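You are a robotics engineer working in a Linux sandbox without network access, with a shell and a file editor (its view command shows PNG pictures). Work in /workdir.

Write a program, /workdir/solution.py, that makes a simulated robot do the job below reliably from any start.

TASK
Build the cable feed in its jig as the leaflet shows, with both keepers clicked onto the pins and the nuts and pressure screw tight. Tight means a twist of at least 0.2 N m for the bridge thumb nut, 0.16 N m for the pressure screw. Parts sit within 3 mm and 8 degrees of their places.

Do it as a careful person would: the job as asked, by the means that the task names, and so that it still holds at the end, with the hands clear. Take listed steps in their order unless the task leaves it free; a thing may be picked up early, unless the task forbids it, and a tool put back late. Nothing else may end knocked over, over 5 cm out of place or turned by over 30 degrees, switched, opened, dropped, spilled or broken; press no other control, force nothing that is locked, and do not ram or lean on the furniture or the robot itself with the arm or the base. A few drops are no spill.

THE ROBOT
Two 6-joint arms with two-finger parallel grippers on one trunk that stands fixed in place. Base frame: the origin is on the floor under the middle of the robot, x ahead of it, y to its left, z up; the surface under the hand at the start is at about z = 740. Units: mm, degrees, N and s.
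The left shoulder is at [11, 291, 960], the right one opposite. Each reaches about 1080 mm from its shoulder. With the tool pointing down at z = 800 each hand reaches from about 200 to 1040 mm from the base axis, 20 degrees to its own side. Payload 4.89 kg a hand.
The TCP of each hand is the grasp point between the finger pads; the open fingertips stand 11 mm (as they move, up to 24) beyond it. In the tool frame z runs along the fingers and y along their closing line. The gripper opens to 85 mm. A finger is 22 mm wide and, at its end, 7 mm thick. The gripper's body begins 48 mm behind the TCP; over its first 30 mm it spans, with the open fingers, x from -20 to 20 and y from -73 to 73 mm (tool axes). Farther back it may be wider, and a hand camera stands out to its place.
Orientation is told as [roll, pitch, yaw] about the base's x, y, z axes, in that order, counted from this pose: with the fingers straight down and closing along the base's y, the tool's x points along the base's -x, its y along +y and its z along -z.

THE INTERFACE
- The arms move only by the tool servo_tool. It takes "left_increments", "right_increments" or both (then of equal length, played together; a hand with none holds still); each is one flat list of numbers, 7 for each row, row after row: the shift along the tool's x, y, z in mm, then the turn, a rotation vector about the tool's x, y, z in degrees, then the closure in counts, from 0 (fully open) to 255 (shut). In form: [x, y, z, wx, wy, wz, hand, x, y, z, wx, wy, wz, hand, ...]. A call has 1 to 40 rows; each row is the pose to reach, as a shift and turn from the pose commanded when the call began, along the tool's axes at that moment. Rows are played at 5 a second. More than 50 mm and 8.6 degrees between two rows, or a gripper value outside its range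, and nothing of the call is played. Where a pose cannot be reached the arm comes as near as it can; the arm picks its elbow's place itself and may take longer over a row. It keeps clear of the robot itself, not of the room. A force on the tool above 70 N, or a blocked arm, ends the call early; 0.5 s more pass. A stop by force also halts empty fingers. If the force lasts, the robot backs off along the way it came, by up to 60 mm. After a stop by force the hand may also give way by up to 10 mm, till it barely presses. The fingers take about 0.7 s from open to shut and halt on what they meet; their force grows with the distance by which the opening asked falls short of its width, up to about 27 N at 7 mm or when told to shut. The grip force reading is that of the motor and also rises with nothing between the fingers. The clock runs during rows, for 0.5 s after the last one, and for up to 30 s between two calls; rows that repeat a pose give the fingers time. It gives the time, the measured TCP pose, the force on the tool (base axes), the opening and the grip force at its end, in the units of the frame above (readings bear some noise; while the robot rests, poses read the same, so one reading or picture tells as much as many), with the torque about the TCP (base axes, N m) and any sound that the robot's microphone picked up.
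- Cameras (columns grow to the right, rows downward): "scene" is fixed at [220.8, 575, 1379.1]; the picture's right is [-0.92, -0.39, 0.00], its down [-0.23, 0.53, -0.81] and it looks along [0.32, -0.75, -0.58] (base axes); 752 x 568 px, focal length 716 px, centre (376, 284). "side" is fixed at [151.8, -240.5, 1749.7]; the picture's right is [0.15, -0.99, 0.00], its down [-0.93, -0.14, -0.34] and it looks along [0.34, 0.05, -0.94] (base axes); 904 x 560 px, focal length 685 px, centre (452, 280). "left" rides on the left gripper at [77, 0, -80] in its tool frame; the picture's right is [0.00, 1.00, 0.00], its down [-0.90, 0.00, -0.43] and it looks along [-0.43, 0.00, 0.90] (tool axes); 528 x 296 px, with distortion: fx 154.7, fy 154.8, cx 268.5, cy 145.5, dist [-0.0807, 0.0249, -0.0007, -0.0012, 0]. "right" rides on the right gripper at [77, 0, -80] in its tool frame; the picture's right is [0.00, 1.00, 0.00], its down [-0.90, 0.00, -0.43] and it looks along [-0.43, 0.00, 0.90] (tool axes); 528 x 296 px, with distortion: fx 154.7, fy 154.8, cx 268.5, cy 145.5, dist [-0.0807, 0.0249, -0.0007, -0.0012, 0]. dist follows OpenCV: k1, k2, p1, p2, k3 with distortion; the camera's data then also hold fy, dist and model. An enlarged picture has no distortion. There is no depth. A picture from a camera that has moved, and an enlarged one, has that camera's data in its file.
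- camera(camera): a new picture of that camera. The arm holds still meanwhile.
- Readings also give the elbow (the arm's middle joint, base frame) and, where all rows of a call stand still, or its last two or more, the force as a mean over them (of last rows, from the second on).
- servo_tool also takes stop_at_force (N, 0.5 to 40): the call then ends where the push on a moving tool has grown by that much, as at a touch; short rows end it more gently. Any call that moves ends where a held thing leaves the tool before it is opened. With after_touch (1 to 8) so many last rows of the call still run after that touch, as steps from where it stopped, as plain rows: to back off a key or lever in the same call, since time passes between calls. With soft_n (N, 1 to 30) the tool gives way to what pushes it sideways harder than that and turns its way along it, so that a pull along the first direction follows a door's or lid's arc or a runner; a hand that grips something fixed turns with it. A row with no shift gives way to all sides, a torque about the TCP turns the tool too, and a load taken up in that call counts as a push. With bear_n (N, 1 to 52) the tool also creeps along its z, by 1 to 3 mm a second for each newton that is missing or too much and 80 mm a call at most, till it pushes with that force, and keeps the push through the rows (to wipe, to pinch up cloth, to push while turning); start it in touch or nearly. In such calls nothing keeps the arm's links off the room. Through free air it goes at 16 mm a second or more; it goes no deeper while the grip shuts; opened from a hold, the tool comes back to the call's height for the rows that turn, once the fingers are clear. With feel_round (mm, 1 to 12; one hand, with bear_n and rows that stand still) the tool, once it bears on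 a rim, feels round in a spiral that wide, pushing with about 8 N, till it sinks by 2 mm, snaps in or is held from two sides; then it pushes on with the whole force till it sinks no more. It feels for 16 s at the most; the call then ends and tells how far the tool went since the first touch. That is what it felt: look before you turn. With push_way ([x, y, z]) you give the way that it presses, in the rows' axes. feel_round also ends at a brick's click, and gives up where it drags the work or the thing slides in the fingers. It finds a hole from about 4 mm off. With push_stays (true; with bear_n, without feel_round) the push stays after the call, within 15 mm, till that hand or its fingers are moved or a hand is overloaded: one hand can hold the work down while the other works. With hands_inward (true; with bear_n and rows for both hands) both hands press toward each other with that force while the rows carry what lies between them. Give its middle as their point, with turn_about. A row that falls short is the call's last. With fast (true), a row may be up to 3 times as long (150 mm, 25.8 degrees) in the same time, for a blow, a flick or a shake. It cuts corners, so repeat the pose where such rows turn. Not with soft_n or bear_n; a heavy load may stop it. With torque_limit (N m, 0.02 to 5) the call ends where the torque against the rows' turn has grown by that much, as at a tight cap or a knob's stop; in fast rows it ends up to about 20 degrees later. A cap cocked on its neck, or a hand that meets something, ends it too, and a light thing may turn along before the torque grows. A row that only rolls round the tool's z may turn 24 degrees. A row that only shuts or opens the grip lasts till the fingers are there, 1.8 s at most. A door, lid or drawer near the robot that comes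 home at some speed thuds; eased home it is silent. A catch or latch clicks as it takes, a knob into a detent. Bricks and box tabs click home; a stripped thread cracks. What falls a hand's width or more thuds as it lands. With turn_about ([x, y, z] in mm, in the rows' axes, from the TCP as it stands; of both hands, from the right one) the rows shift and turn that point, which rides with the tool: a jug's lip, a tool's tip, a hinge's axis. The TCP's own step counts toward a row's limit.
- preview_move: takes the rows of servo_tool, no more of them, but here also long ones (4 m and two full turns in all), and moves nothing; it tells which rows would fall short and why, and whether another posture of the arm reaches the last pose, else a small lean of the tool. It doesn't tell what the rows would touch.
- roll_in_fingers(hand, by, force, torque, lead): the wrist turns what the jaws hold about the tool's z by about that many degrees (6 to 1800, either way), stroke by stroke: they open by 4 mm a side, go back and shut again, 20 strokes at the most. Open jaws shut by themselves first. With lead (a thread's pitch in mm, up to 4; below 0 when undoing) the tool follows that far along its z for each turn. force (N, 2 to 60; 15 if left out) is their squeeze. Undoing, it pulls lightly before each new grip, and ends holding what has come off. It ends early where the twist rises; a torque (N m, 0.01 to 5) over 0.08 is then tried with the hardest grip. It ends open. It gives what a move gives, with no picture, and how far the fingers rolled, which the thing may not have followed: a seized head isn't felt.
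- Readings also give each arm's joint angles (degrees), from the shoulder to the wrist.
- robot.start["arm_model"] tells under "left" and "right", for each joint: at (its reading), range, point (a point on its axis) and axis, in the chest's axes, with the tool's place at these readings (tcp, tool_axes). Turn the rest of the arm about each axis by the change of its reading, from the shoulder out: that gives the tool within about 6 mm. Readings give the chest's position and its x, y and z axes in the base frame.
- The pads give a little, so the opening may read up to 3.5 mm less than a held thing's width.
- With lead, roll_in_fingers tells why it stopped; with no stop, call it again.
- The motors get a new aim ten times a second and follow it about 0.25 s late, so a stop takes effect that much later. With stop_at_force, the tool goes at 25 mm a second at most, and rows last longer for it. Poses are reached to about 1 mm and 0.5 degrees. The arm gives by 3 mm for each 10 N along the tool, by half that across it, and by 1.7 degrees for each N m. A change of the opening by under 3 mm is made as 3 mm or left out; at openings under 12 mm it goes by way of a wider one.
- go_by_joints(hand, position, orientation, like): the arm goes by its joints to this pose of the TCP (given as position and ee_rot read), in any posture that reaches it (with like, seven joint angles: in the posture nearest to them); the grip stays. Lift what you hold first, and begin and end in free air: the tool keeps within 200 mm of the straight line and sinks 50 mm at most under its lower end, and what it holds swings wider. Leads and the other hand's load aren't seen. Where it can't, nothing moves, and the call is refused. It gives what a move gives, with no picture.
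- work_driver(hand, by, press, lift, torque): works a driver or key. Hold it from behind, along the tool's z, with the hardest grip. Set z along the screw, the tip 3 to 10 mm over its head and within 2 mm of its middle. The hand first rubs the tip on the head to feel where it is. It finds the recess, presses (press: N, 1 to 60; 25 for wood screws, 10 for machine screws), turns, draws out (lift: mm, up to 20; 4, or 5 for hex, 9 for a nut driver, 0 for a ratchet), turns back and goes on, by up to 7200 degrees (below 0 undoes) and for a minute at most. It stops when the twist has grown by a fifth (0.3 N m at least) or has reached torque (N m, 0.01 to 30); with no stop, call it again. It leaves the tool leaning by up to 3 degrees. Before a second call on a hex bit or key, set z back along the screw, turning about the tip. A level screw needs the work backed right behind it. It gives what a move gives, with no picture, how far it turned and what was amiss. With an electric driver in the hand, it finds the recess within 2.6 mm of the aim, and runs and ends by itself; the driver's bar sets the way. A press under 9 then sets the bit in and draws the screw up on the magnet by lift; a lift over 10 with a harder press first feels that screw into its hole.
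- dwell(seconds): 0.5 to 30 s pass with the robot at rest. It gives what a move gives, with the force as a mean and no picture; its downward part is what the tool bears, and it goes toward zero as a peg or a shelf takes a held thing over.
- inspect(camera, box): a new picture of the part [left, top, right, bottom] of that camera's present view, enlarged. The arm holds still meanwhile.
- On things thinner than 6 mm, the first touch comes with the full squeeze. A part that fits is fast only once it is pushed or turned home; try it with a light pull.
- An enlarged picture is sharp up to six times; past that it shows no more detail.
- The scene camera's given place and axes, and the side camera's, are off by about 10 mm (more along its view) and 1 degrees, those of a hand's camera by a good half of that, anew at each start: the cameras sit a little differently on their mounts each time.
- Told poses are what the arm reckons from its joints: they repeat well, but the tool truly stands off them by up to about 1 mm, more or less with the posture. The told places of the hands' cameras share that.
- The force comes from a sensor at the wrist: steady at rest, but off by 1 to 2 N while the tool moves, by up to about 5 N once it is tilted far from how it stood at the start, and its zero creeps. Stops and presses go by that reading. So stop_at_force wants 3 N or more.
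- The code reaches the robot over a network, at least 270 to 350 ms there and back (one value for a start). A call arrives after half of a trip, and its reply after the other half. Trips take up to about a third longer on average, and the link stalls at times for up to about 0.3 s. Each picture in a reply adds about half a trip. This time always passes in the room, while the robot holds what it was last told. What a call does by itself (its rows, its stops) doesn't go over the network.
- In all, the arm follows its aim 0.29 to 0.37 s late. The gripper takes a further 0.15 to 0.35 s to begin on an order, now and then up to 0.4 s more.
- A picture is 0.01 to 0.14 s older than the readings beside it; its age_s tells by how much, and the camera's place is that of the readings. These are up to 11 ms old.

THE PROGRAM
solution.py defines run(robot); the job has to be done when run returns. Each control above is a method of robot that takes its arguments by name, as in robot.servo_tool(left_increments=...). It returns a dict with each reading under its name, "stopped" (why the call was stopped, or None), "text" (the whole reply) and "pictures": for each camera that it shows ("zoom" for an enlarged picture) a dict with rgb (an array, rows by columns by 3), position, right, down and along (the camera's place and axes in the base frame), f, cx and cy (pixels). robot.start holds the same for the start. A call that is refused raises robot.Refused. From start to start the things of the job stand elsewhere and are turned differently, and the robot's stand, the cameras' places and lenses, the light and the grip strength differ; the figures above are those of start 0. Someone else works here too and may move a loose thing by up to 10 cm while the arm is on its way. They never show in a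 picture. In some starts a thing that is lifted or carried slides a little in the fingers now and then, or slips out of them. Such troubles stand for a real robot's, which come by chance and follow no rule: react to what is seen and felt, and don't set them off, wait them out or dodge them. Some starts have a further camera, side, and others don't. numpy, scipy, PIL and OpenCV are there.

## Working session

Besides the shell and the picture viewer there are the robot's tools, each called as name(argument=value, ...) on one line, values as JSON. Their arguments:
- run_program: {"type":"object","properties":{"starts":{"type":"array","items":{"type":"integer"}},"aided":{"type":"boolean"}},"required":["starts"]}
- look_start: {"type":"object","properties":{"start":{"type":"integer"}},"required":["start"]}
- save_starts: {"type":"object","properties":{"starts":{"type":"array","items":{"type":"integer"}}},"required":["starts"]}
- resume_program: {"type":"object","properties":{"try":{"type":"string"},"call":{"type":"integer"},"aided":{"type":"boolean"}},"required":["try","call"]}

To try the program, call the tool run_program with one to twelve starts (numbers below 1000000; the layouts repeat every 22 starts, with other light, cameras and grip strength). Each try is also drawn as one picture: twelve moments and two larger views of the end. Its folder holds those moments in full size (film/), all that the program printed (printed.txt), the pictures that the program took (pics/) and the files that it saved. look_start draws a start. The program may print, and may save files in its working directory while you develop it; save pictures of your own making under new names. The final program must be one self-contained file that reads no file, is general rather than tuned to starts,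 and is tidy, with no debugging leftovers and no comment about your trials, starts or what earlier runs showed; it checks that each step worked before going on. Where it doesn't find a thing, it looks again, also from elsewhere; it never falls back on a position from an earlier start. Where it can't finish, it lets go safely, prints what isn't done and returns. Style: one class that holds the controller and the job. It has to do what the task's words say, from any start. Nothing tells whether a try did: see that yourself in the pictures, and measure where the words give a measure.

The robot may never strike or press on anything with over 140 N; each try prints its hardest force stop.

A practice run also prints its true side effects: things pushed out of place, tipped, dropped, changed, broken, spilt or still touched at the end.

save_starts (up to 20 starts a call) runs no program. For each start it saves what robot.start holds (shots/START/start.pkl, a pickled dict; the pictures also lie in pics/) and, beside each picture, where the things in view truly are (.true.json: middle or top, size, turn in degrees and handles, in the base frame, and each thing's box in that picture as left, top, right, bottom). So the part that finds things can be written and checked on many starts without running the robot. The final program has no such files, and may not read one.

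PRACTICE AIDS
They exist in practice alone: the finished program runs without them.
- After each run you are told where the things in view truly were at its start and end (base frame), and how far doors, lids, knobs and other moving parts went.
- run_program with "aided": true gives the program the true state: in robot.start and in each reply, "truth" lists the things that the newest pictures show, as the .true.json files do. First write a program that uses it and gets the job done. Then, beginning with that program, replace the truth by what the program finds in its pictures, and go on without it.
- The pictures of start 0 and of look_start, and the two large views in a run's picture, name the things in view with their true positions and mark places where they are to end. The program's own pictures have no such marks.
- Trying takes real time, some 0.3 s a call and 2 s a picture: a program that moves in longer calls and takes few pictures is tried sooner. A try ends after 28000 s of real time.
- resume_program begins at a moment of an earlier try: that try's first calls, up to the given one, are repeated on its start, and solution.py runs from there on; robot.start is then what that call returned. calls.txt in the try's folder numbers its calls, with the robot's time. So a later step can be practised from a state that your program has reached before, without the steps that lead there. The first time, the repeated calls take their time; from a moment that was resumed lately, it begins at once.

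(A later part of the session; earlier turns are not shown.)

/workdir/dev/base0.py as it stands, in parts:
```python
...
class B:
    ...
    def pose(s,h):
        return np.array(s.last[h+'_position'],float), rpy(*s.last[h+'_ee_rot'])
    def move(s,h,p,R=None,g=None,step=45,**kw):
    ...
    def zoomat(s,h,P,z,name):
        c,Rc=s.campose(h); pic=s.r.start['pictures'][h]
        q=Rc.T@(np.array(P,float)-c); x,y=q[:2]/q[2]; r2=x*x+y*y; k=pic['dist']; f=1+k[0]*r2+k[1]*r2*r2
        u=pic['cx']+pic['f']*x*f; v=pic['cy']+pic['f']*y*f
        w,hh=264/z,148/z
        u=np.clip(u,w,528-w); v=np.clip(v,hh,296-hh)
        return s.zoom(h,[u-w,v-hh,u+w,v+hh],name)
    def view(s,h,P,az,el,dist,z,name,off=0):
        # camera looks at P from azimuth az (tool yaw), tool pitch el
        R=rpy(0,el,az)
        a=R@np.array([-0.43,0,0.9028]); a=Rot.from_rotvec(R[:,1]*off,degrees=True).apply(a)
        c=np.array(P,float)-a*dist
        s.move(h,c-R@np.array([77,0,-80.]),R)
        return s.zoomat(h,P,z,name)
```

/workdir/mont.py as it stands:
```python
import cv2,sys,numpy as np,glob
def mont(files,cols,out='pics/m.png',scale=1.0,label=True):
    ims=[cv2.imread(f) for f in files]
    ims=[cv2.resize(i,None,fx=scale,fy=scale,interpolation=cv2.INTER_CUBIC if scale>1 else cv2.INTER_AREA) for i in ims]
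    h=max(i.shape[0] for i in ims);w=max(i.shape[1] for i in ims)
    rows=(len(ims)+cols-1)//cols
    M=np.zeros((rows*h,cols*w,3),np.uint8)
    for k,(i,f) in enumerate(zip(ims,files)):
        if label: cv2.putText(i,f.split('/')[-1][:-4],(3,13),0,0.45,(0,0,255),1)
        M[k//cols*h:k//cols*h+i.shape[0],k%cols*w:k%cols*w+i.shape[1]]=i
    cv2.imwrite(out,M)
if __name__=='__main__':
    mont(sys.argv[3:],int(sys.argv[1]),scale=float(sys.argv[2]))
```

View /workdir/pics/m.png

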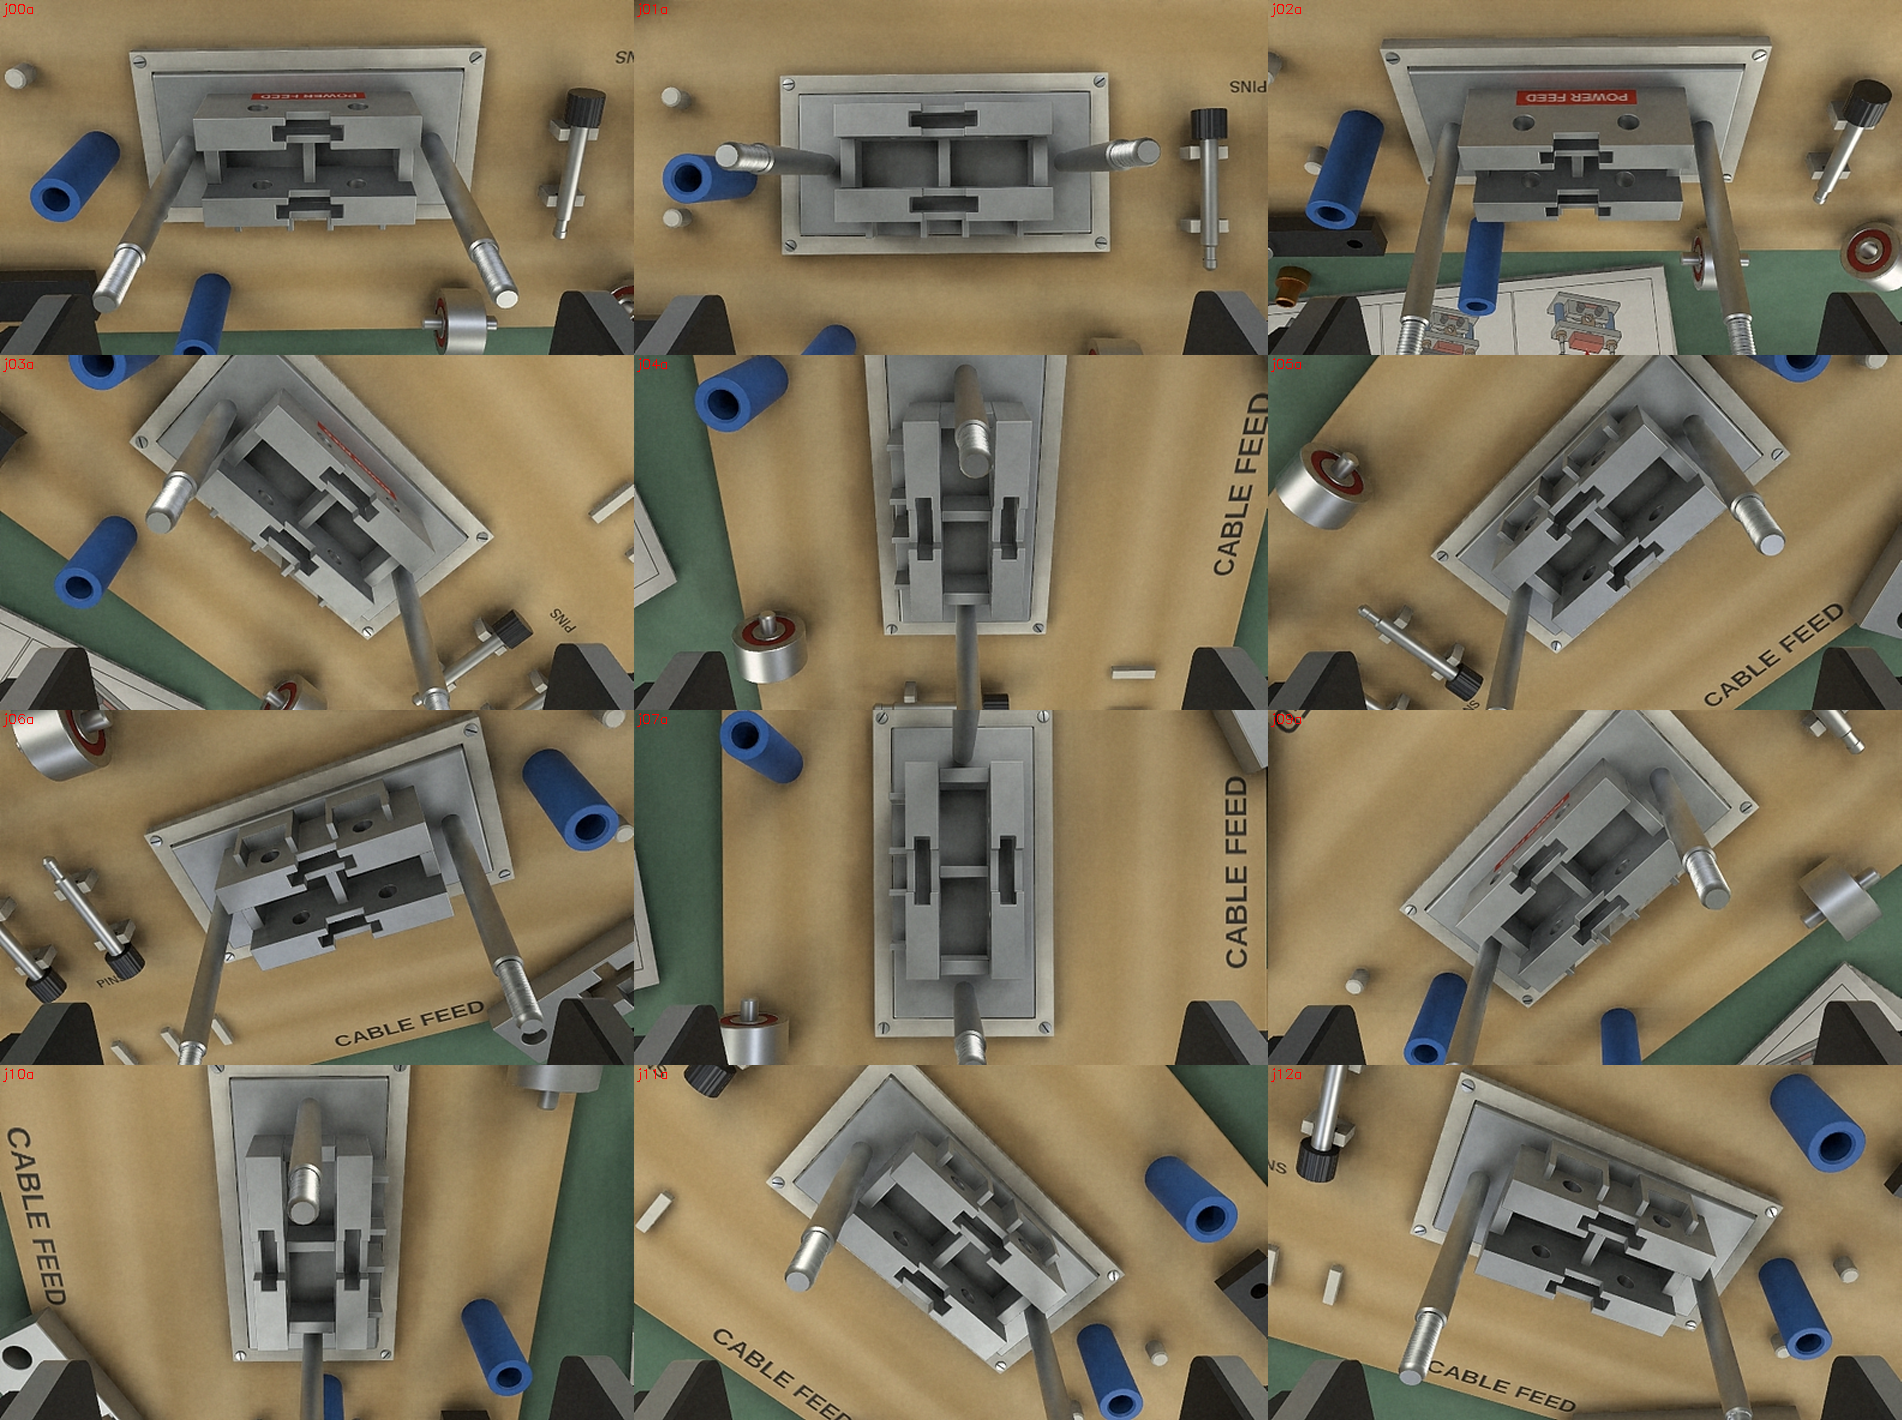

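```bash
cd /workdir; cat > dev/ba.py <<'E'
import numpy as np, cv2, pickle, glob, sys
from scipy.spatial.transform import Rotation as Rot
from scipy.optimize import least_squares
from scipy.sparse import lil_matrix
def load(f):
    p,l=pickle.load(open(f,'rb'))
    R=np.stack([p['right'],p['down'],p['along']],1); u,_,vt=np.linalg.svd(R); R=u@vt
    return dict(name=f.split('/')[-1][:-4],img=p['rgb'],c=np.array(p['position'],float),R=R,f=p['f'],cx=p['cx'],cy=p['cy'],last=l)
def corr(v,x):
    return v['c']+v['R']@x[:3], v['R']@Rot.from_rotvec(x[3:6],degrees=True).as_matrix()
def proj(v,P,x=None):
    c,R=(v['c'],v['R']) if x is None else corr(v,x)
    q=(np.asarray(P,float)-c)@R
    return np.stack([v['cx']+v['f']*q[...,0]/q[...,2],v['cy']+v['f']*q[...,1]/q[...,2]],-1)
def ray(v,uv,x=None):
    c,R=(v['c'],v['R']) if x is None else corr(v,x)
    uv=np.asarray(uv,float)
    d=np.stack([(uv[...,0]-v['cx'])/v['f'],(uv[...,1]-v['cy'])/v['f'],np.ones(uv.shape[:-1])],-1)@R.T
    return c,d/np.linalg.norm(d,axis=-1,keepdims=True)
def onz(v,uv,z,x=None):
    c,d=ray(v,uv,x); return c+d*((z-c[2])/d[...,2])[...,None]
def tri(rays):
    A=np.zeros((3,3));b=np.zeros(3)
    for c,d in rays:
        M=np.eye(3)-np.outer(d,d);A+=M;b+=M@c
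    return np.linalg.solve(A,b)
if __name__=='__main__':
    V=[load(f) for f in sorted(glob.glob(sys.argv[1]))]
    sift=cv2.SIFT_create(contrastThreshold=0.02,enable_precise_upscale=True)
    for v in V:
        k,d=sift.detectAndCompute(cv2.cvtColor(v['img'],cv2.COLOR_RGB2GRAY),None)
        v['k']=np.array([q.pt for q in k]);v['d']=d
    M=[]
    bf=cv2.BFMatcher()
    for i in range(len(V)):
        for j in range(i):
            if np.linalg.norm(V[i]['c']-V[j]['c'])<20: continue
            for a,b in bf.knnMatch(V[i]['d'],V[j]['d'],k=2):
                if a.distance<0.7*b.distance: M.append((i,j,*V[i]['k'][a.queryIdx],*V[j]['k'][a.trainIdx]))
    M=np.array(M); print(len(M))
    I=M[:,0].astype(int);J=M[:,1].astype(int)
    grp=sorted(set(v['name'][:3] for v in V)); G=np.array([grp.index(v['name'][:3]) for v in V])
    f=np.array([v['f'] for v in V]);cx=np.array([v['cx'] for v in V]);cy=np.array([v['cy'] for v in V])
    def res(x,pv=False):
        CR=[corr(v,x[:6]+(x[6+6*g:12+6*g] if pv else 0)) for v,g in zip(V,G)]
        C=np.array([a for a,_ in CR]);R=np.array([a for _,a in CR])
        def d(I,uv):
            q=np.stack([(uv[:,0]-cx[I])/f[I],(uv[:,1]-cy[I])/f[I],np.ones(len(I))],1); q=np.einsum('nij,nj->ni',R[I],q); return q/np.linalg.norm(q,axis=1)[:,None]
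        a=d(I,M[:,2:4]);b=d(J,M[:,4:6]);n=np.cross(a,b);n/=np.linalg.norm(n,axis=1)[:,None]
        return np.einsum('ni,ni->n',n,C[I]-C[J])
    x=np.zeros(6)
    for sc in (5,2,.7,.3):
        x=least_squares(res,x,loss='cauchy',f_scale=sc).x; r=res(x); print(x.round(2),np.median(abs(r)),(abs(r)<1).mean())
    keep=abs(r)<1.5; M=M[keep];I=I[keep];J=J[keep]
    def res2(x):
        r=res(x,True); r=np.sign(r)*np.sqrt(np.log1p((r/.15)**2))
        return np.r_[r,(x[6:].reshape(-1,6)/[.3,.3,.3,.1,.1,.1]).ravel()]
    y=least_squares(res2,np.r_[x,np.zeros(6*len(grp))]).x; print(y.reshape(-1,6).round(2),np.median(abs(res(y,True))))
    for v,g in zip(V,G):
        v['c'],v['R']=corr(v,y[:6]+y[6+6*g:12+6*g]); del v['k'],v['d']
    pickle.dump(V,open(sys.argv[2],'wb'))
E
time python3 dev/ba.py 'runs/005_start0/j*.pkl' dev/j0.pkl
```

```text
13137
[ -0.45   0.32 259.44 -48.84  82.05 -53.07] 0.3899641437819499 0.9534901423460456
[ -0.45   0.34 259.42 -48.79  82.24 -53.12] 0.3903302519284032 0.9536423841059603
[ -0.47   0.36 259.42 -48.72  83.19 -53.49] 0.38739820001736147 0.9525005709065997
[ -0.41   0.41 259.3  -49.66  83.69 -54.3 ] 0.38663217813276296 0.9519677247468981
[[-3.0000e-01 -1.0000e-02  2.5986e+02  8.2900e+00  1.0669e+02 -1.7324e+02]
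 [-5.3000e-01  9.0000e-02  1.8000e-01 -0.0000e+00 -0.0000e+00  0.0000e+00]
 [-3.6000e-01 -3.0000e-01  8.0000e-02  0.0000e+00 -0.0000e+00 -0.0000e+00]
 [-3.6000e-01 -8.0000e-02 -2.9000e-01  1.0000e-02  0.0000e+00 -1.0000e-02]
 [ 1.7000e-01  2.8000e-01 -5.0000e-02 -0.0000e+00 -0.0000e+00  0.0000e+00]
 [-6.9000e-01 -6.2000e-01 -5.8000e-01 -0.0000e+00  0.0000e+00  0.0000e+00]
 [ 8.0000e-01 -6.5000e-01  1.6000e-01 -0.0000e+00  0.0000e+00  0.0000e+00]
 [-4.0000e-01  5.0000e-01  3.0000e-01 -0.0000e+00 -1.0000e-02  0.0000e+00]
 [ 1.8800e+00 -7.2000e-01 -9.0000e-02  0.0000e+00  0.0000e+00 -0.0000e+00]
 [-1.2000e-01  1.1400e+00  8.0000e-01 -0.0000e+00 -0.0000e+00 -0.0000e+00]
 [ 6.1000e-01  1.5000e-01 -1.8000e-01  0.0000e+00  0.0000e+00  0.0000e+00]
 [ 4.2000e-01  4.0000e-01 -3.4000e-01 -0.0000e+00 -0.0000e+00  0.0000e+00]
 [ 1.7000e-01  8.0000e-02 -4.2000e-01 -0.0000e+00 -0.0000e+00 -0.0000e+00]
 [-2.3400e+00 -5.1000e-01 -6.1000e-01  0.0000e+00  0.0000e+00 -0.0000e+00]
 [-5.0000e-02  4.7000e-01  6.4000e-01  0.0000e+00  0.0000e+00 -0.0000e+00]
 [ 8.0000e-01 -2.5000e-01  4.1000e-01 -0.0000e+00 -0.0000e+00  0.0000e+00]] 0.023454035868056645
real	0m47.724s
user	1m15.867s
sys	0m0.475s
```

```bash
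cd /workdir; python3 - <<'E'
s=open('dev/ba.py').read()
s=s.replace("""n=np.cross(a,b);n/=np.linalg.norm(n,axis=1)[:,None]
        return np.einsum('ni,ni->n',n,C[I]-C[J])""","""t=C[I]-C[J]
        na=np.cross(t,a);nb=np.cross(t,b)
        return 250*np.einsum('ni,ni->n',na,b)/np.sqrt((na**2).sum(1)+(nb**2).sum(1))""")
s=s.replace("""    x=np.zeros(6)
    for sc in (5,2,.7,.3):""","""    x=np.zeros(6)
    keep=(abs(res(x))<12)&(np.linalg.norm(M[:,2:4]-M[:,4:6],axis=1)>8); M=M[keep];I=I[keep];J=J[keep];print(len(M))
    for sc in (2,.7,.3):""")
open('dev/ba.py','w').write(s)
E
time python3 dev/ba.py 'runs/005_start0/j*.pkl' dev/j0.pkl
```

```text
13137
5280
[ 0.36  1.91  0.41 -0.04 -0.3   0.88] 1.4026977502374514 0.46268939393939396
[-0.14  1.8   3.87 -0.09 -0.2   0.64] 1.4068871969878853 0.4653409090909091
[-0.24  1.88  4.6  -0.08 -0.18  0.56] 1.419711381931001 0.4649621212121212
[[-5.200e-01  1.970e+00  3.046e+01 -6.000e-02 -1.300e-01  5.900e-01]
 [-3.000e-01  2.400e-01 -4.500e-01  3.000e-02  4.000e-02  3.000e-02]
 [ 2.000e-01 -3.400e-01 -1.500e-01 -1.000e-02 -8.000e-02 -1.000e-02]
 [ 4.000e-02 -1.700e-01 -2.000e-02  2.000e-02 -1.000e-02 -7.000e-02]
 [-5.000e-02 -2.200e-01 -1.100e-01 -2.000e-02 -2.000e-02 -0.000e+00]
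 [ 3.900e-01  3.800e-01  5.000e-02  9.000e-02 -1.200e-01 -3.000e-02]
 [-2.800e-01 -3.000e-02  1.600e-01  4.000e-02  4.000e-02 -1.000e-02]
 [-1.900e-01 -1.800e-01  1.400e-01 -3.000e-02  4.000e-02 -4.000e-02]
 [ 7.000e-02  3.000e-02  5.000e-02  2.000e-02 -1.000e-02 -5.000e-02]
 [-9.000e-02 -1.000e-02 -2.000e-01 -7.000e-02  3.000e-02  1.000e-01]
 [-2.300e-01  2.900e-01 -1.000e-01 -3.000e-02  7.000e-02  1.000e-01]
 [ 4.500e-01 -4.000e-02  1.000e-02 -1.000e-01 -5.000e-02  5.000e-02]
 [ 1.500e-01  4.000e-02  1.100e-01  2.000e-02 -4.000e-02 -8.000e-02]
 [ 2.000e-02 -3.000e-01  9.000e-02 -3.000e-02 -3.000e-02 -8.000e-02]
 [-2.000e-01  6.000e-02  8.000e-02  1.000e-02  8.000e-02  1.000e-02]
 [ 3.000e-02  2.500e-01  3.300e-01  5.000e-02  6.000e-02  7.000e-02]] 0.16930382938309874
real	0m5.884s
user	0m10.637s
sys	0m0.267s
```

```bash
cd /workdir; cat dev/base0.py > solution.py; cat >> solution.py <<'E'
def run(robot):
    b=B(robot)
    J=np.array([570,-100,790.])
    b.move('left',[450,550,1100])
    h='right'
    b.move(h,[500,-200,1050])
    k=0
    def shot(P,az,el,d,z,off=0,more=()):
        nonlocal k
        P=np.array(P,float)
        b.view(h,P,az,el,d,z,f'k{k:02d}a',off)
        for n,(dp,zz) in zip('bcdef',more): b.zoomat(h,P+dp,zz,f'k{k:02d}{n}')
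        print(k,b.last['right_position'],b.last['right_ee_rot'],b.last['stopped'])
        k+=1
    two=[([0,-25,0],6),([0,25,0],6)]
    for dy in (-80,0,80): shot(J+[0,dy,0],0,25.5,230,1.6,more=[([0,-dy,0],3)])
    shot(J,0,25.5,420,2.5,more=[([0,0,0],5)])
    shot(J,0,0,420,2.5,more=[([0,0,0],5)])
    shot(J,0,-35,230,2,-15,more=two)
    shot(J,0,0,300,2.5,more=two)
    shot(J,60,0,330,2.5,more=two)
    shot(J,120,0,330,2.5,more=two)
    shot(J,165,-20,230,2,-10,more=two)
    shot(J,120,0,400,2.5,more=two)
    shot(J,0,0,350,2.5)
    shot(J,-90,0,350,2.5,more=two)
    # parts
    for P,zz in [((574,45,770),4),((550,160,775),4),((620,160,775),4),((455,80,760),3),((432,-225,775),3),((645,-290,770),3),((560,-400,775),4),((458,-451,762),4),((573,-350,769),6),((661,-27,775),6),((658,68,775),6)]:
        for az,el in ((0,25.5),(0,-20),(70,-10)):
            if P[1]>100 and az>0: az=-50
            b.move(h,b.pose(h)[0]*[1,1,0]+[0,0,960])
            shot(P,az,el,230,zz,-8 if el<0 else 0)
E
```

```text
(no output)
```

run_program(starts=[0])

```text
start 0: the program ran to its end; ended at 204 s after 146 calls; force stops 0; side effects: none; picture: runs/006_start0/film.png
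truly, at the start (base frame, mm): lower roller middle [658.0, 68.0, 775.0], turned 141.0 degrees; axle pin middle [574.0, 20.0, 770.0], turned -90.0 degrees; cable guide middle [620.0, 130.0, 774.0], turned -90.0 degrees; spring sleeve middle [649.0, -160.0, 784.0], turned 122.0 degrees; post bushing middle [573.0, -350.0, 769.0], turned -21.0 degrees; lower roller middle [379.0, 129.0, 758.0], turned 63.0 degrees; axle pin middle [574.0, 70.0, 770.0], turned -90.0 degrees; cable guide middle [620.0, 188.0, 774.0], turned -90.0 degrees; spring sleeve middle [566.0, -208.0, 784.0], turned 31.0 degrees; post bushing middle [733.0, -312.0, 752.0], turned 82.0 degrees; roller yoke middle [432.0, -225.0, 769.0], turned 117.0 degrees; top roller middle [661.0, -27.0, 775.0], turned -2.0 degrees; roller hood middle [458.0, -451.0, 762.0], turned -65.0 degrees; feed bridge middle [645.0, -290.0, 770.0], turned -90.0 degrees; pin keeper middle [550.0, 130.0, 776.0], turned -90.0 degrees; bridge thumb nut middle [609.0, -434.0, 765.0], turned -94.0 degrees
truly, at the end (base frame, mm): lower roller middle [658.0, 68.0, 775.0], turned 141.0 degrees; axle pin middle [574.0, 20.0, 770.0], turned -90.0 degrees; cable guide middle [620.0, 130.0, 774.0], turned -90.0 degrees; spring sleeve middle [649.0, -160.0, 784.0], turned 122.0 degrees; post bushing middle [573.0, -350.0, 769.0], turned -21.0 degrees; lower roller middle [379.0, 129.0, 758.0], turned 63.0 degrees; axle pin middle [574.0, 70.0, 770.0], turned -90.0 degrees; cable guide middle [620.0, 188.0, 774.0], turned -90.0 degrees; spring sleeve middle [566.0, -208.0, 784.0], turned 31.0 degrees; post bushing middle [733.0, -312.0, 752.0], turned 82.0 degrees; roller yoke middle [432.0, -225.0, 769.0], turned 117.0 degrees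; top roller middle [661.0, -27.0, 775.0], turned -2.0 degrees; roller hood middle [458.0, -451.0, 762.0], turned -65.0 degrees; feed bridge middle [645.0, -290.0, 770.0], turned -90.0 degrees; pin keeper middle [550.0, 130.0, 776.0], turned -90.0 degrees; bridge thumb nut middle [609.0, -434.0, 765.0], turned -94.0 degrees
0 [605.6, -179.9, 914.8] [0.3, 25.6, 0.3] None
1 [605.2, -99.7, 914.9] [-0.3, 25.4, -0.1] None
2 [605.2, -19.5, 914.1] [0.2, 25.5, 0.1] None
3 [605.2, -100.7, 1105.3] [0.4, 25.3, 0.1] None
4 [466.9, -100.4, 1089.0] [-0.1, 0.1, -0.1] None
5 [455.7, -100.2, 826.9] [-0.3, -35.0, -0.1] None
6 [517.4, -100.2, 980.6] [0.0, 0.0, 0.2] None
7 [538.4, -156.6, 1007.2] [0.1, -0.2, 59.9] None
8 [602.4, -155.5, 1008.3] [0.0, 0.1, 120.2] None
9 [656.6, -123.8, 871.7] [0.1, -20.0, 164.8] None
10 [617.7, -182.7, 1070.5] [0.1, -0.3, 120.0] None
11 [496.6, -100.2, 1026.0] [-0.4, -0.1, -0.1] None
12 [569.5, -26.0, 1025.7] [0.0, 0.1, -89.7] None
13 [608.9, 45.3, 894.4] [0.4, 25.4, -0.3] None
14 [489.6, 45.0, 857.9] [0.1, -20.0, 0.1] None
15 [550.1, -19.6, 871.9] [0.0, -9.9, 69.9] None
16 [584.5, 160.0, 900.6] [-0.1, 25.4, 0.0] None
17 [464.9, 159.6, 863.2] [-0.2, -19.9, 0.1] None
18 [506.2, 212.9, 876.2] [0.1, -9.9, -50.0] None
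19 [646.4, 162.2, 902.4] [-0.7, 23.4, -3.2] None
20 [535.1, 159.4, 864.1] [0.3, -19.7, 0.1] None
21 [576.5, 212.3, 876.4] [0.1, -10.4, -50.3] None
22 [490.5, 80.2, 885.1] [0.2, 25.6, 0.1] None
23 [369.7, 79.1, 848.4] [0.0, -20.1, 0.0] None
24 [431.7, 15.2, 861.7] [0.2, -9.9, 70.0] None
25 [467.8, -225.0, 900.5] [0.1, 25.5, 0.0] None
26 [347.4, -225.0, 863.3] [0.1, -20.1, 0.1] None
27 [408.7, -289.3, 876.8] [0.1, -9.7, 69.8] None
28 [680.9, -288.4, 894.1] [0.4, 25.7, 0.4] None
29 [559.8, -290.2, 859.5] [-0.3, -19.9, 0.2] None
30 [622.4, -354.5, 871.5] [0.2, -10.3, 70.1] None
31 [594.9, -399.6, 899.4] [0.0, 25.4, -0.2] None
32 [475.3, -400.6, 863.5] [0.0, -19.9, 0.0] None
33 [537.1, -464.1, 877.0] [0.0, -10.1, 70.1] None
34 [493.2, -451.3, 886.6] [0.0, 25.5, 0.2] None
35 [378.4, -450.6, 856.3] [-0.1, -17.3, -0.4] None
36 [435.8, -515.7, 863.6] [-0.1, -10.0, 70.5] None
37 [607.9, -349.6, 893.4] [0.1, 25.6, -0.1] None
38 [487.2, -350.5, 857.8] [0.2, -19.7, 0.1] None
39 [549.5, -414.0, 870.5] [0.0, -9.9, 69.8] None
40 [695.0, -26.6, 900.1] [0.0, 25.5, 0.1] None
41 [575.7, -27.1, 863.7] [0.1, -20.1, 0.2] None
42 [637.1, -91.9, 876.5] [0.1, -9.7, 69.7] None
43 [693.0, 68.7, 899.7] [0.1, 25.4, 0.3] None
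44 [573.2, 66.9, 864.4] [0.3, -20.0, 0.0] None
45 [634.4, 3.1, 877.3] [-0.2, -9.9, 69.8] None
```

```bash
cd /workdir; python3 mont.py 3 1.2 runs/006_start0/k{05b,05c,01b,09b,09c,09a,13a,14a,15a,16a,17a,18a,19a,20a,21a}.png
```

```text
(no output)
```

View /workdir/pics/m.png

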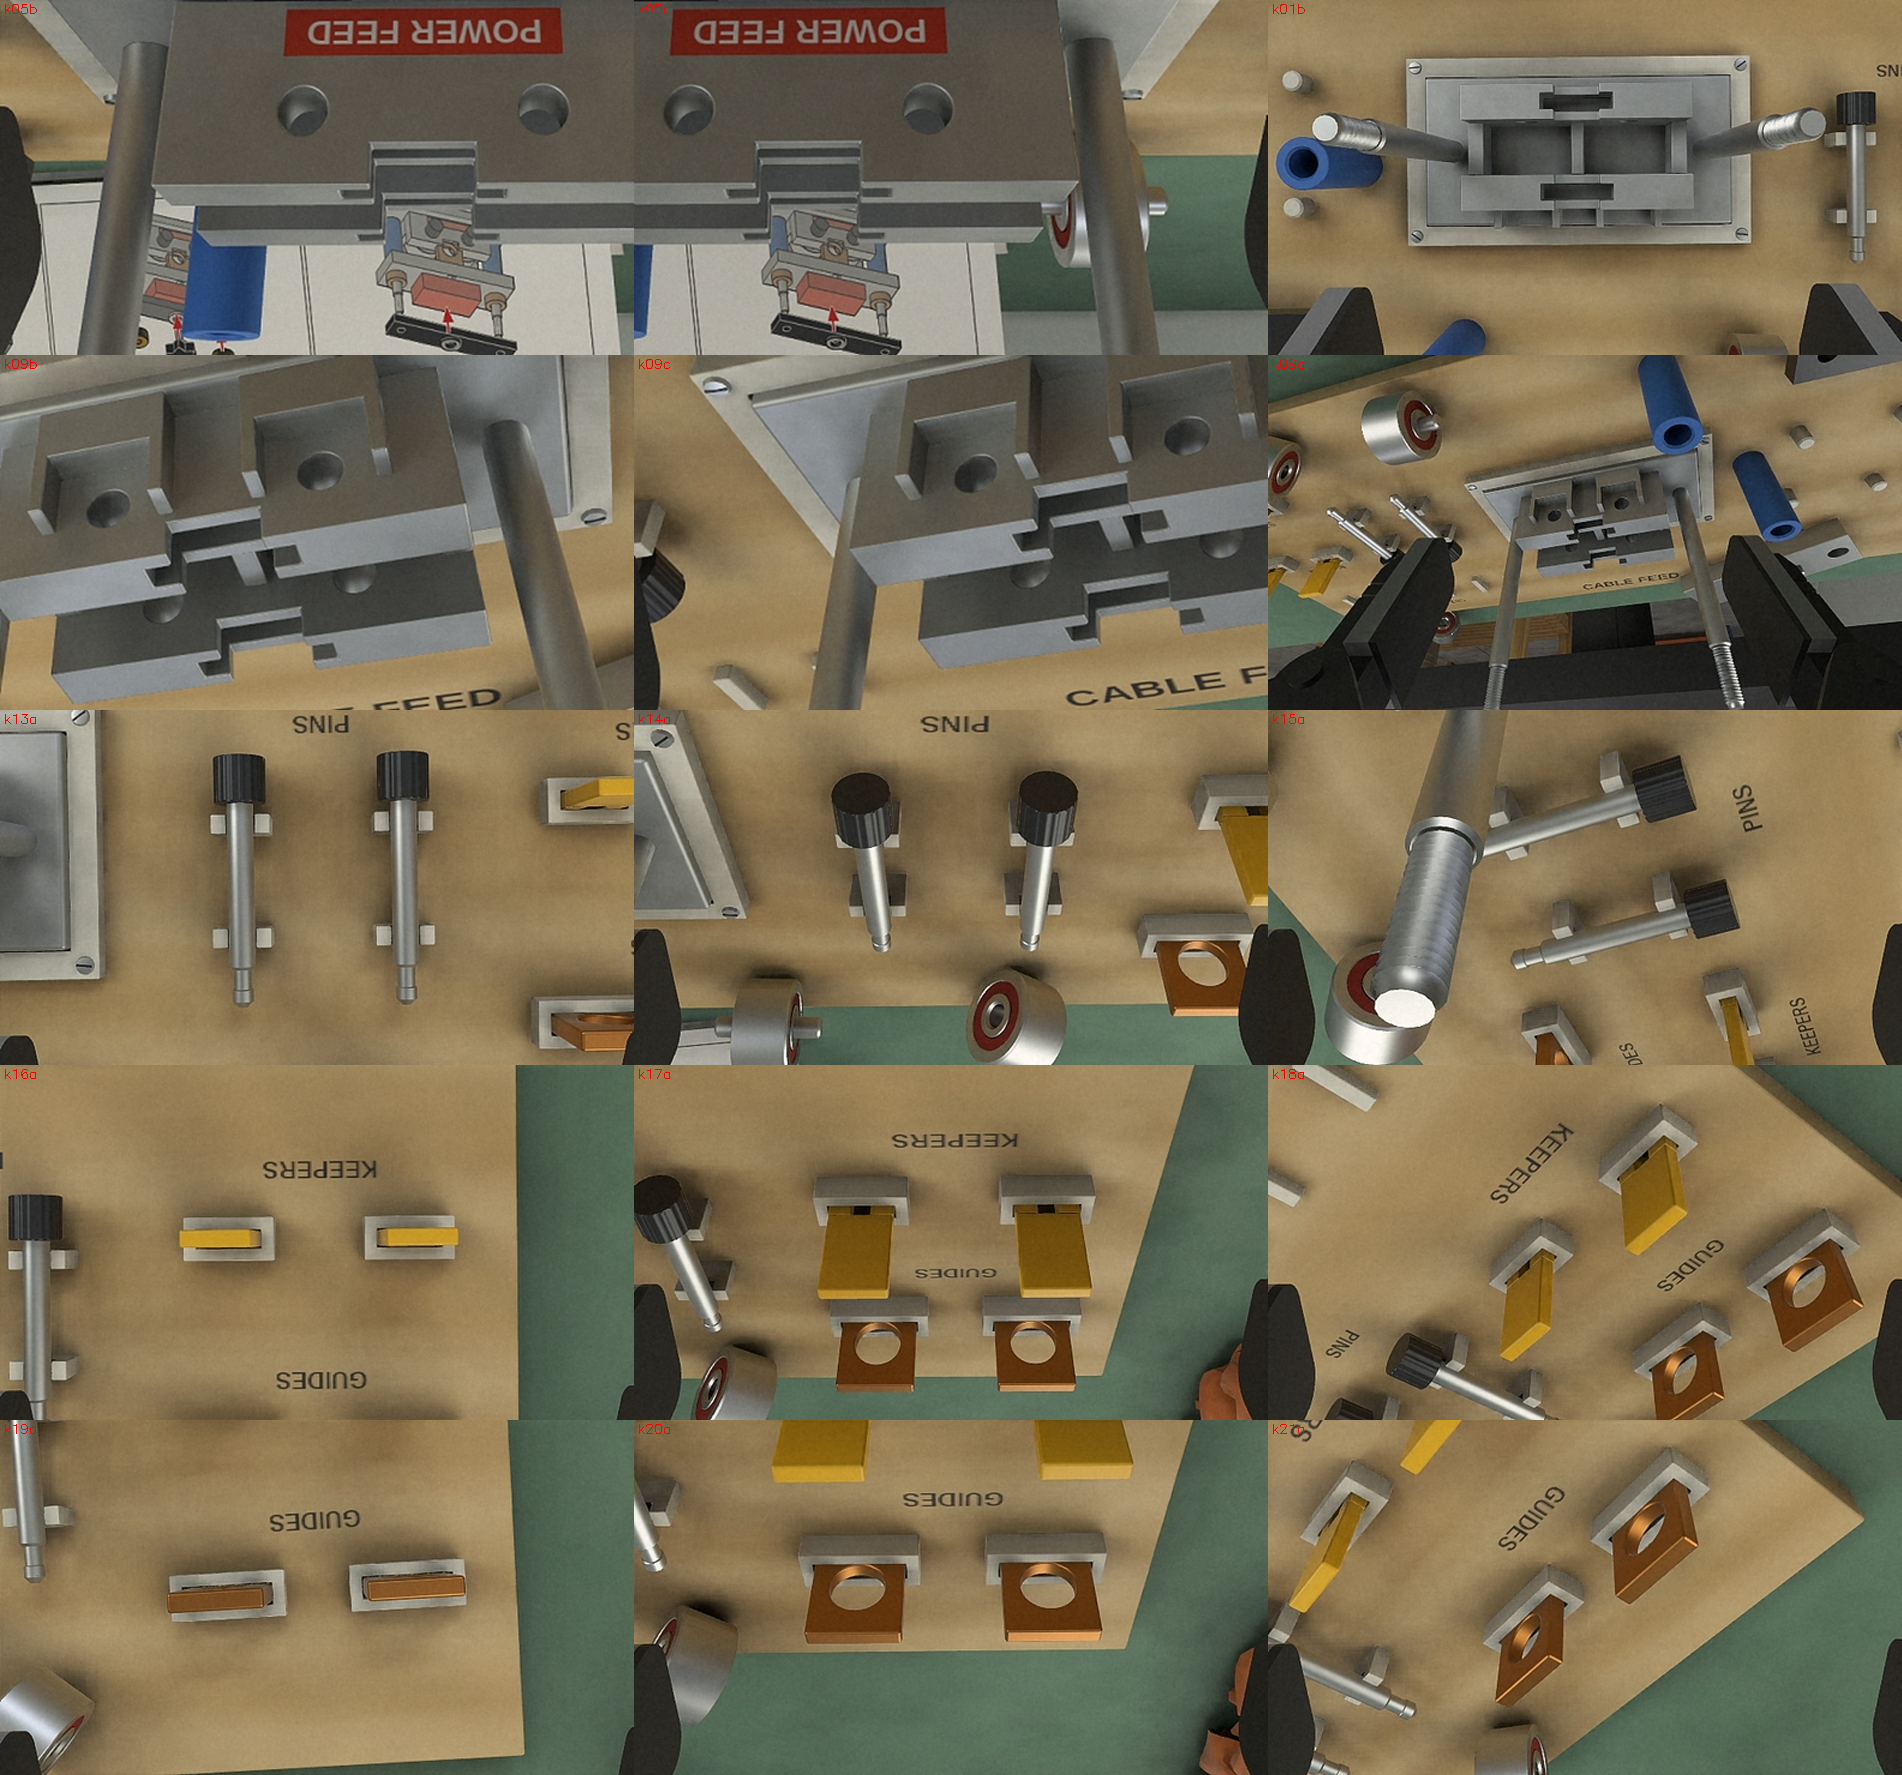

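```bash
cd /workdir; python3 mont.py 3 1.0 runs/006_start0/k{22,23,24,25,26,27,28,29,30,31,32,33,34,35,36,38,41,44}a.png; time python3 dev/ba.py 'runs/006_start0/k[01][0-9]?.pkl' dev/k0.pkl | head -8
```

```text
10402
4798
[-0.19  1.99  7.23 -0.06 -0.16  0.49] 0.37389559059060506 0.6567319716548562
[-0.31  1.97  7.67 -0.05 -0.14  0.54] 0.3677724859023691 0.6563151313047103
[-0.31  1.95  7.57 -0.06 -0.14  0.54] 0.3664409871118879 0.6565235514797833
[[-0.88  1.58  8.2  -0.13 -0.04  0.58]
 [ 0.1  -0.13  0.09 -0.1  -0.01 -0.02]
 [ 0.2   0.16  0.15 -0.02 -0.04 -0.02]
real	0m6.957s
user	0m12.125s
sys	0m0.280s
```

View /workdir/pics/m.png

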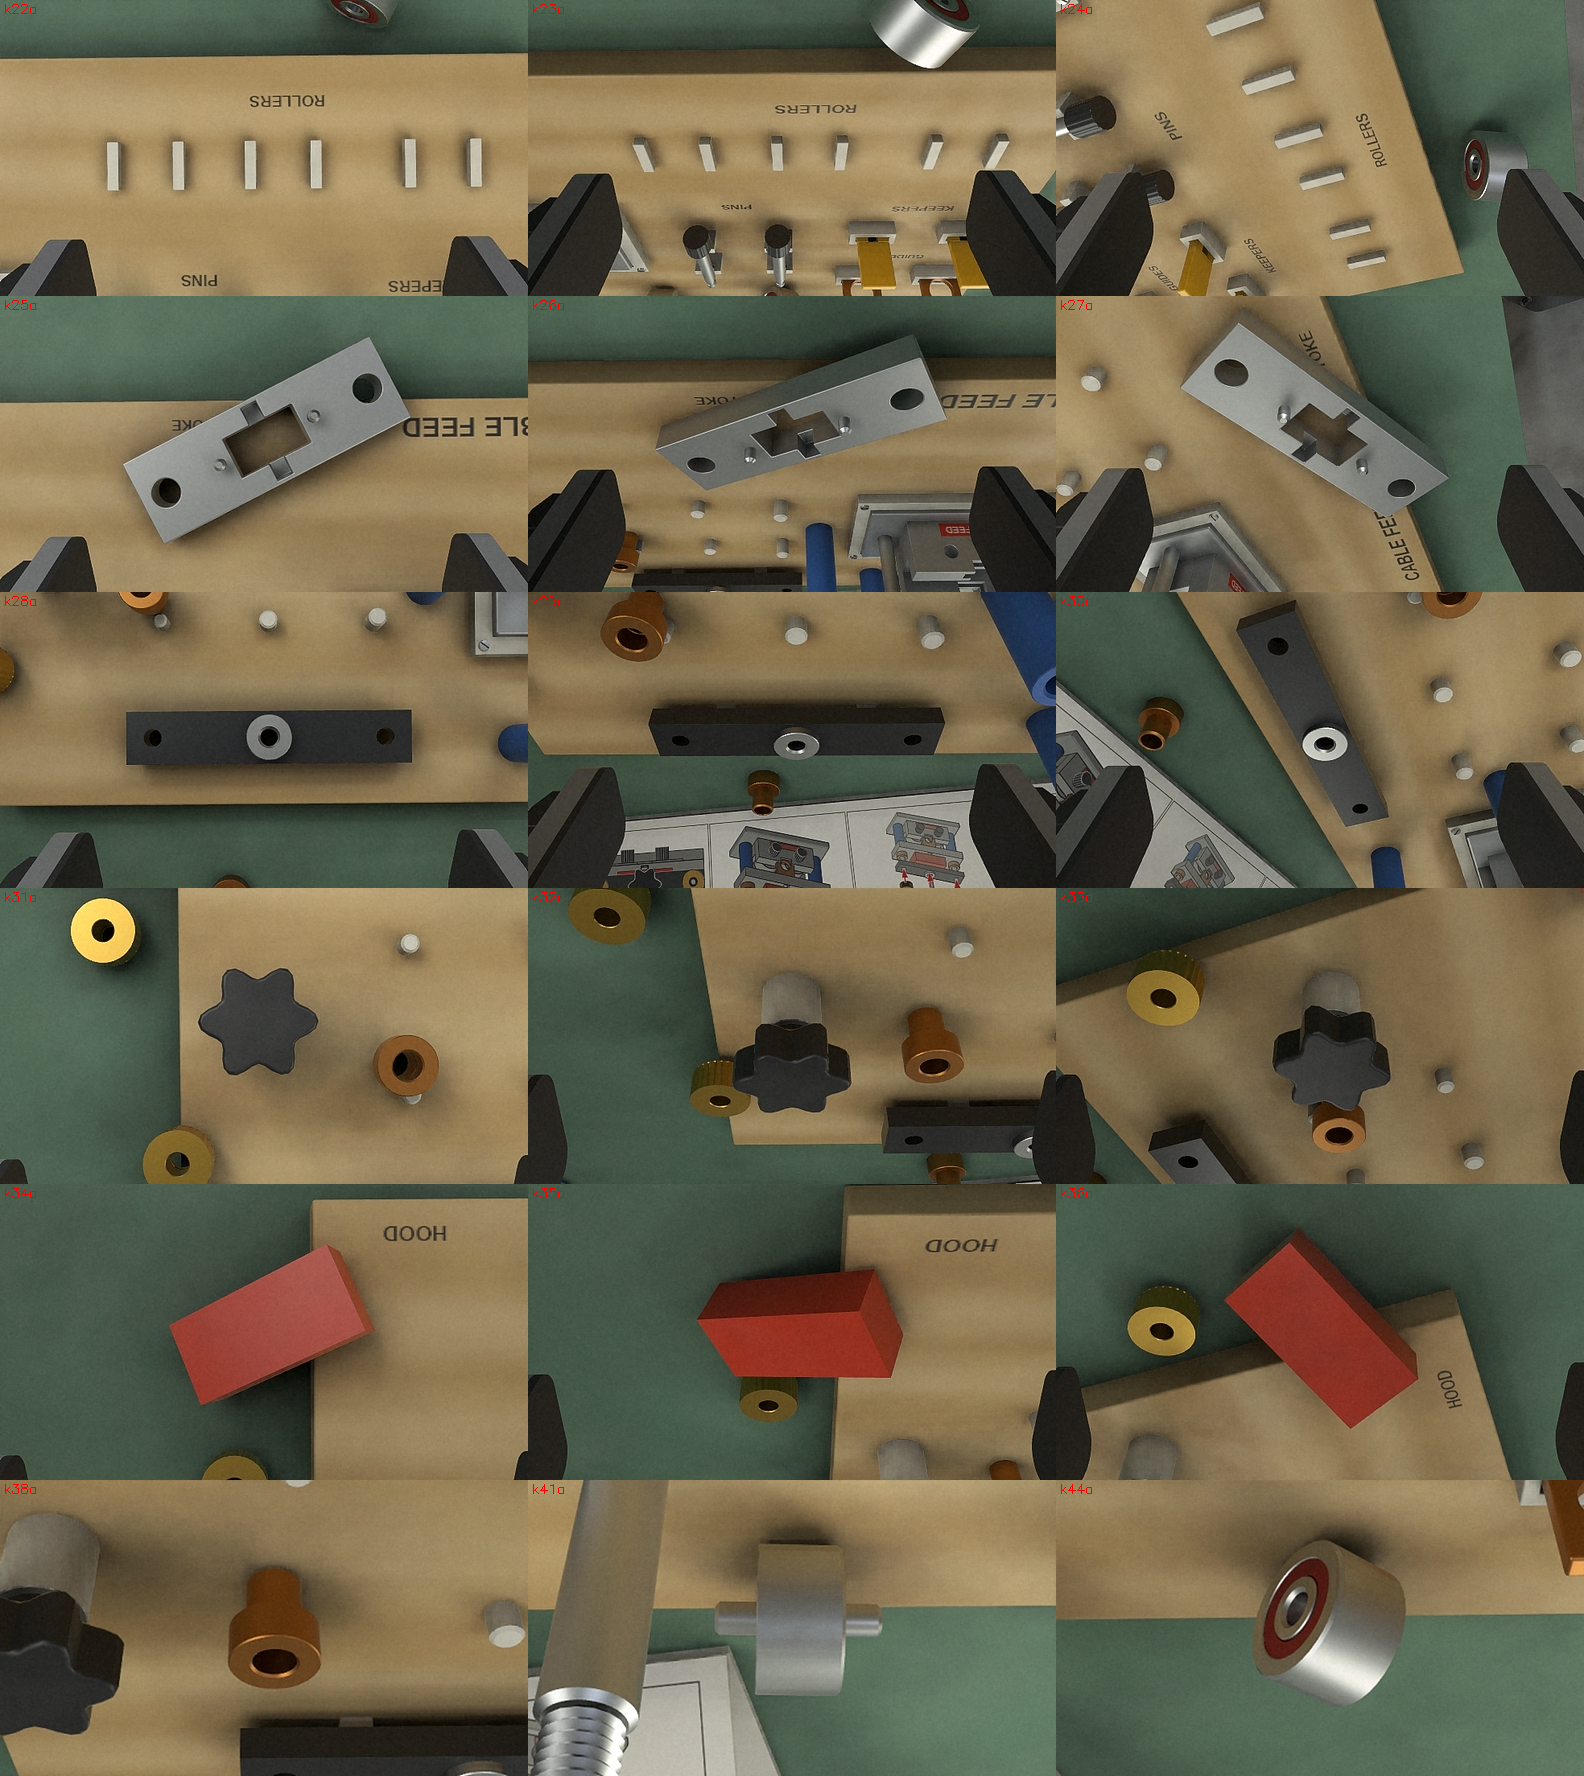

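```bash
cd /workdir; cat > dev/t1.py <<'E'
import sys; sys.path.insert(0,'dev')
from ba import *
V={v['name']:v for v in pickle.load(open('dev/k0.pkl','rb'))}
off={'k05b':(0,0),'k05c':(634,0),'k01b':(1268,0),'k09b':(0,355),'k09c':(634,355),'k09a':(1268,355),'k13a':(0,710),'k14a':(634,710),'k15a':(1268,710),'k16a':(0,1065),'k17a':(634,1065),'k18a':(1268,1065)}
def T(name,*a):
    rs=[ray(V[n],(np.array(p)-off[n]+.5)/1.2-.5) for n,p in a]
    P=tri(rs); print(name,P.round(1),[np.linalg.norm(np.cross(P-c,d)).round(2) for c,d in rs])
T('fw front -y',('k05b',(155,186)),('k01b',(1461,86)))
T('fw front +y',('k05c',(1078,183)),('k01b',(1692,84)))
T('bw back -y',('k09b',(464,503)),('k01b',(1461,210)))
T('bw back +y',('k09c',(851,549)),('k01b',(1692,208)))
T('screw back -y',('k09b',(594,517)),('k01b',(1417,236)))
T('screw back +y',('k09c',(717,386)),('k01b',(1742,234)))
T('post top +y',('k15a',(1405,1008)),('k01b',(1809,125)))
T('pin tip',('k13a',(243,1005)),('k14a',(882,950)),('k15a',(1513,963)))
T('keeper',('k16a',(180,1230)),('k17a',(818,1290)))
E
python3 dev/t1.py
```

```text
fw front -y [ 536.  -150.6  800.2] [np.float64(0.12), np.float64(0.12)]
fw front +y [536.1 -59.6 800.4] [np.float64(0.11), np.float64(0.11)]
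bw back -y [ 584.6 -151.   801.4] [np.float64(0.28), np.float64(0.28)]
bw back +y [584.6 -60.6 801.7] [np.float64(0.17), np.float64(0.17)]
screw back -y [ 593.3 -167.4  813.5] [np.float64(3.03), np.float64(3.03)]
screw back +y [598.8 -31.  765.5] [np.float64(0.43), np.float64(0.43)]
post top +y [560.2 -49.  886.4] [np.float64(0.36), np.float64(0.36)]
pin tip [597.   27.3 794.2] [np.float64(11.26), np.float64(13.19), np.float64(12.86)]
keeper [547.4 120.2 795.5] [np.float64(0.1), np.float64(0.1)]
```

```bash
cd /workdir; cat > dev/ortho.py <<'E'
import sys; sys.path.insert(0,'dev')
from ba import *
def ortho(v,O,A,Bv,ar,br,s=8,grid=5):
    a=np.arange(ar[0],ar[1],1/s); b=np.arange(br[1],br[0],-1/s)
    P=np.array(O,float)+a[None,:,None]*np.array(A,float)+b[:,None,None]*np.array(Bv,float)
    uv=proj(v,P).astype(np.float32)
    im=cv2.remap(v['img'][:,:,::-1].copy(),uv[...,0],uv[...,1],cv2.INTER_CUBIC)
    im=np.clip(255*(im/255.)**0.7,0,255).astype(np.uint8)
    for t in range(int(np.ceil(ar[0]/grid))*grid,int(ar[1]),grid):
        for u in range(int(np.ceil(br[0]/grid))*grid,int(br[1])+1,grid):
            cv2.circle(im,(round((t-ar[0])*s),round((br[1]-u)*s)),1,(0,0,255) if t%10==0 and u%10==0 else (255,0,0),-1)
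        if t%10==0: cv2.putText(im,str(t),(round((t-ar[0])*s)-8,12),0,.4,(0,255,255),1)
    for u in range(int(np.ceil(br[0]/10))*10,int(br[1]),10): cv2.putText(im,str(u),(2,round((br[1]-u)*s)+4),0,.4,(0,255,255),1)
    return im
def stack(rows,out='pics/m.png'):
    rs=[]
    for r in rows:
        h=max(i.shape[0] for i in r); rs.append(np.hstack([np.pad(i,((0,h-i.shape[0]),(0,4),(0,0))) for i in r]))
    w=max(r.shape[1] for r in rs); cv2.imwrite(out,np.vstack([np.pad(r,((0,4),(0,w-r.shape[1]),(0,0))) for r in rs]))
E
cat > dev/t1.py <<'E'
import sys; sys.path.insert(0,'dev')
from ortho import *
V={v['name']:v for v in pickle.load(open('dev/k0.pkl','rb'))}
O=np.array([560.3,-105.4,757])
X,Y,Z=np.eye(3)
stack([[ortho(V['k01b'],O+44*Z,Y,X,(-50,50),(-30,32)),ortho(V['k01b'],O+8*Z,Y,X,(-85,85),(-48,48),5)],
 [ortho(V['k05b'],O-24.2*X,Y,Z,(-50,50),(5,50)),ortho(V['k09b'],O+24.2*X,Y,Z,(-50,50),(5,50))],
 [ortho(V['k09a'],O,Y,Z,(-70,-40),(0,140),5),ortho(V['k06a'],O,Y,Z,(-70,-40),(0,140),5),ortho(V['k04b'],O,Y,Z,(-70,-40),(0,140),5),ortho(V['k09b'],O+30.5*X,Y,Z,(-50,50),(5,50))]])
E
python3 dev/t1.py
```

```text
(no output)
```

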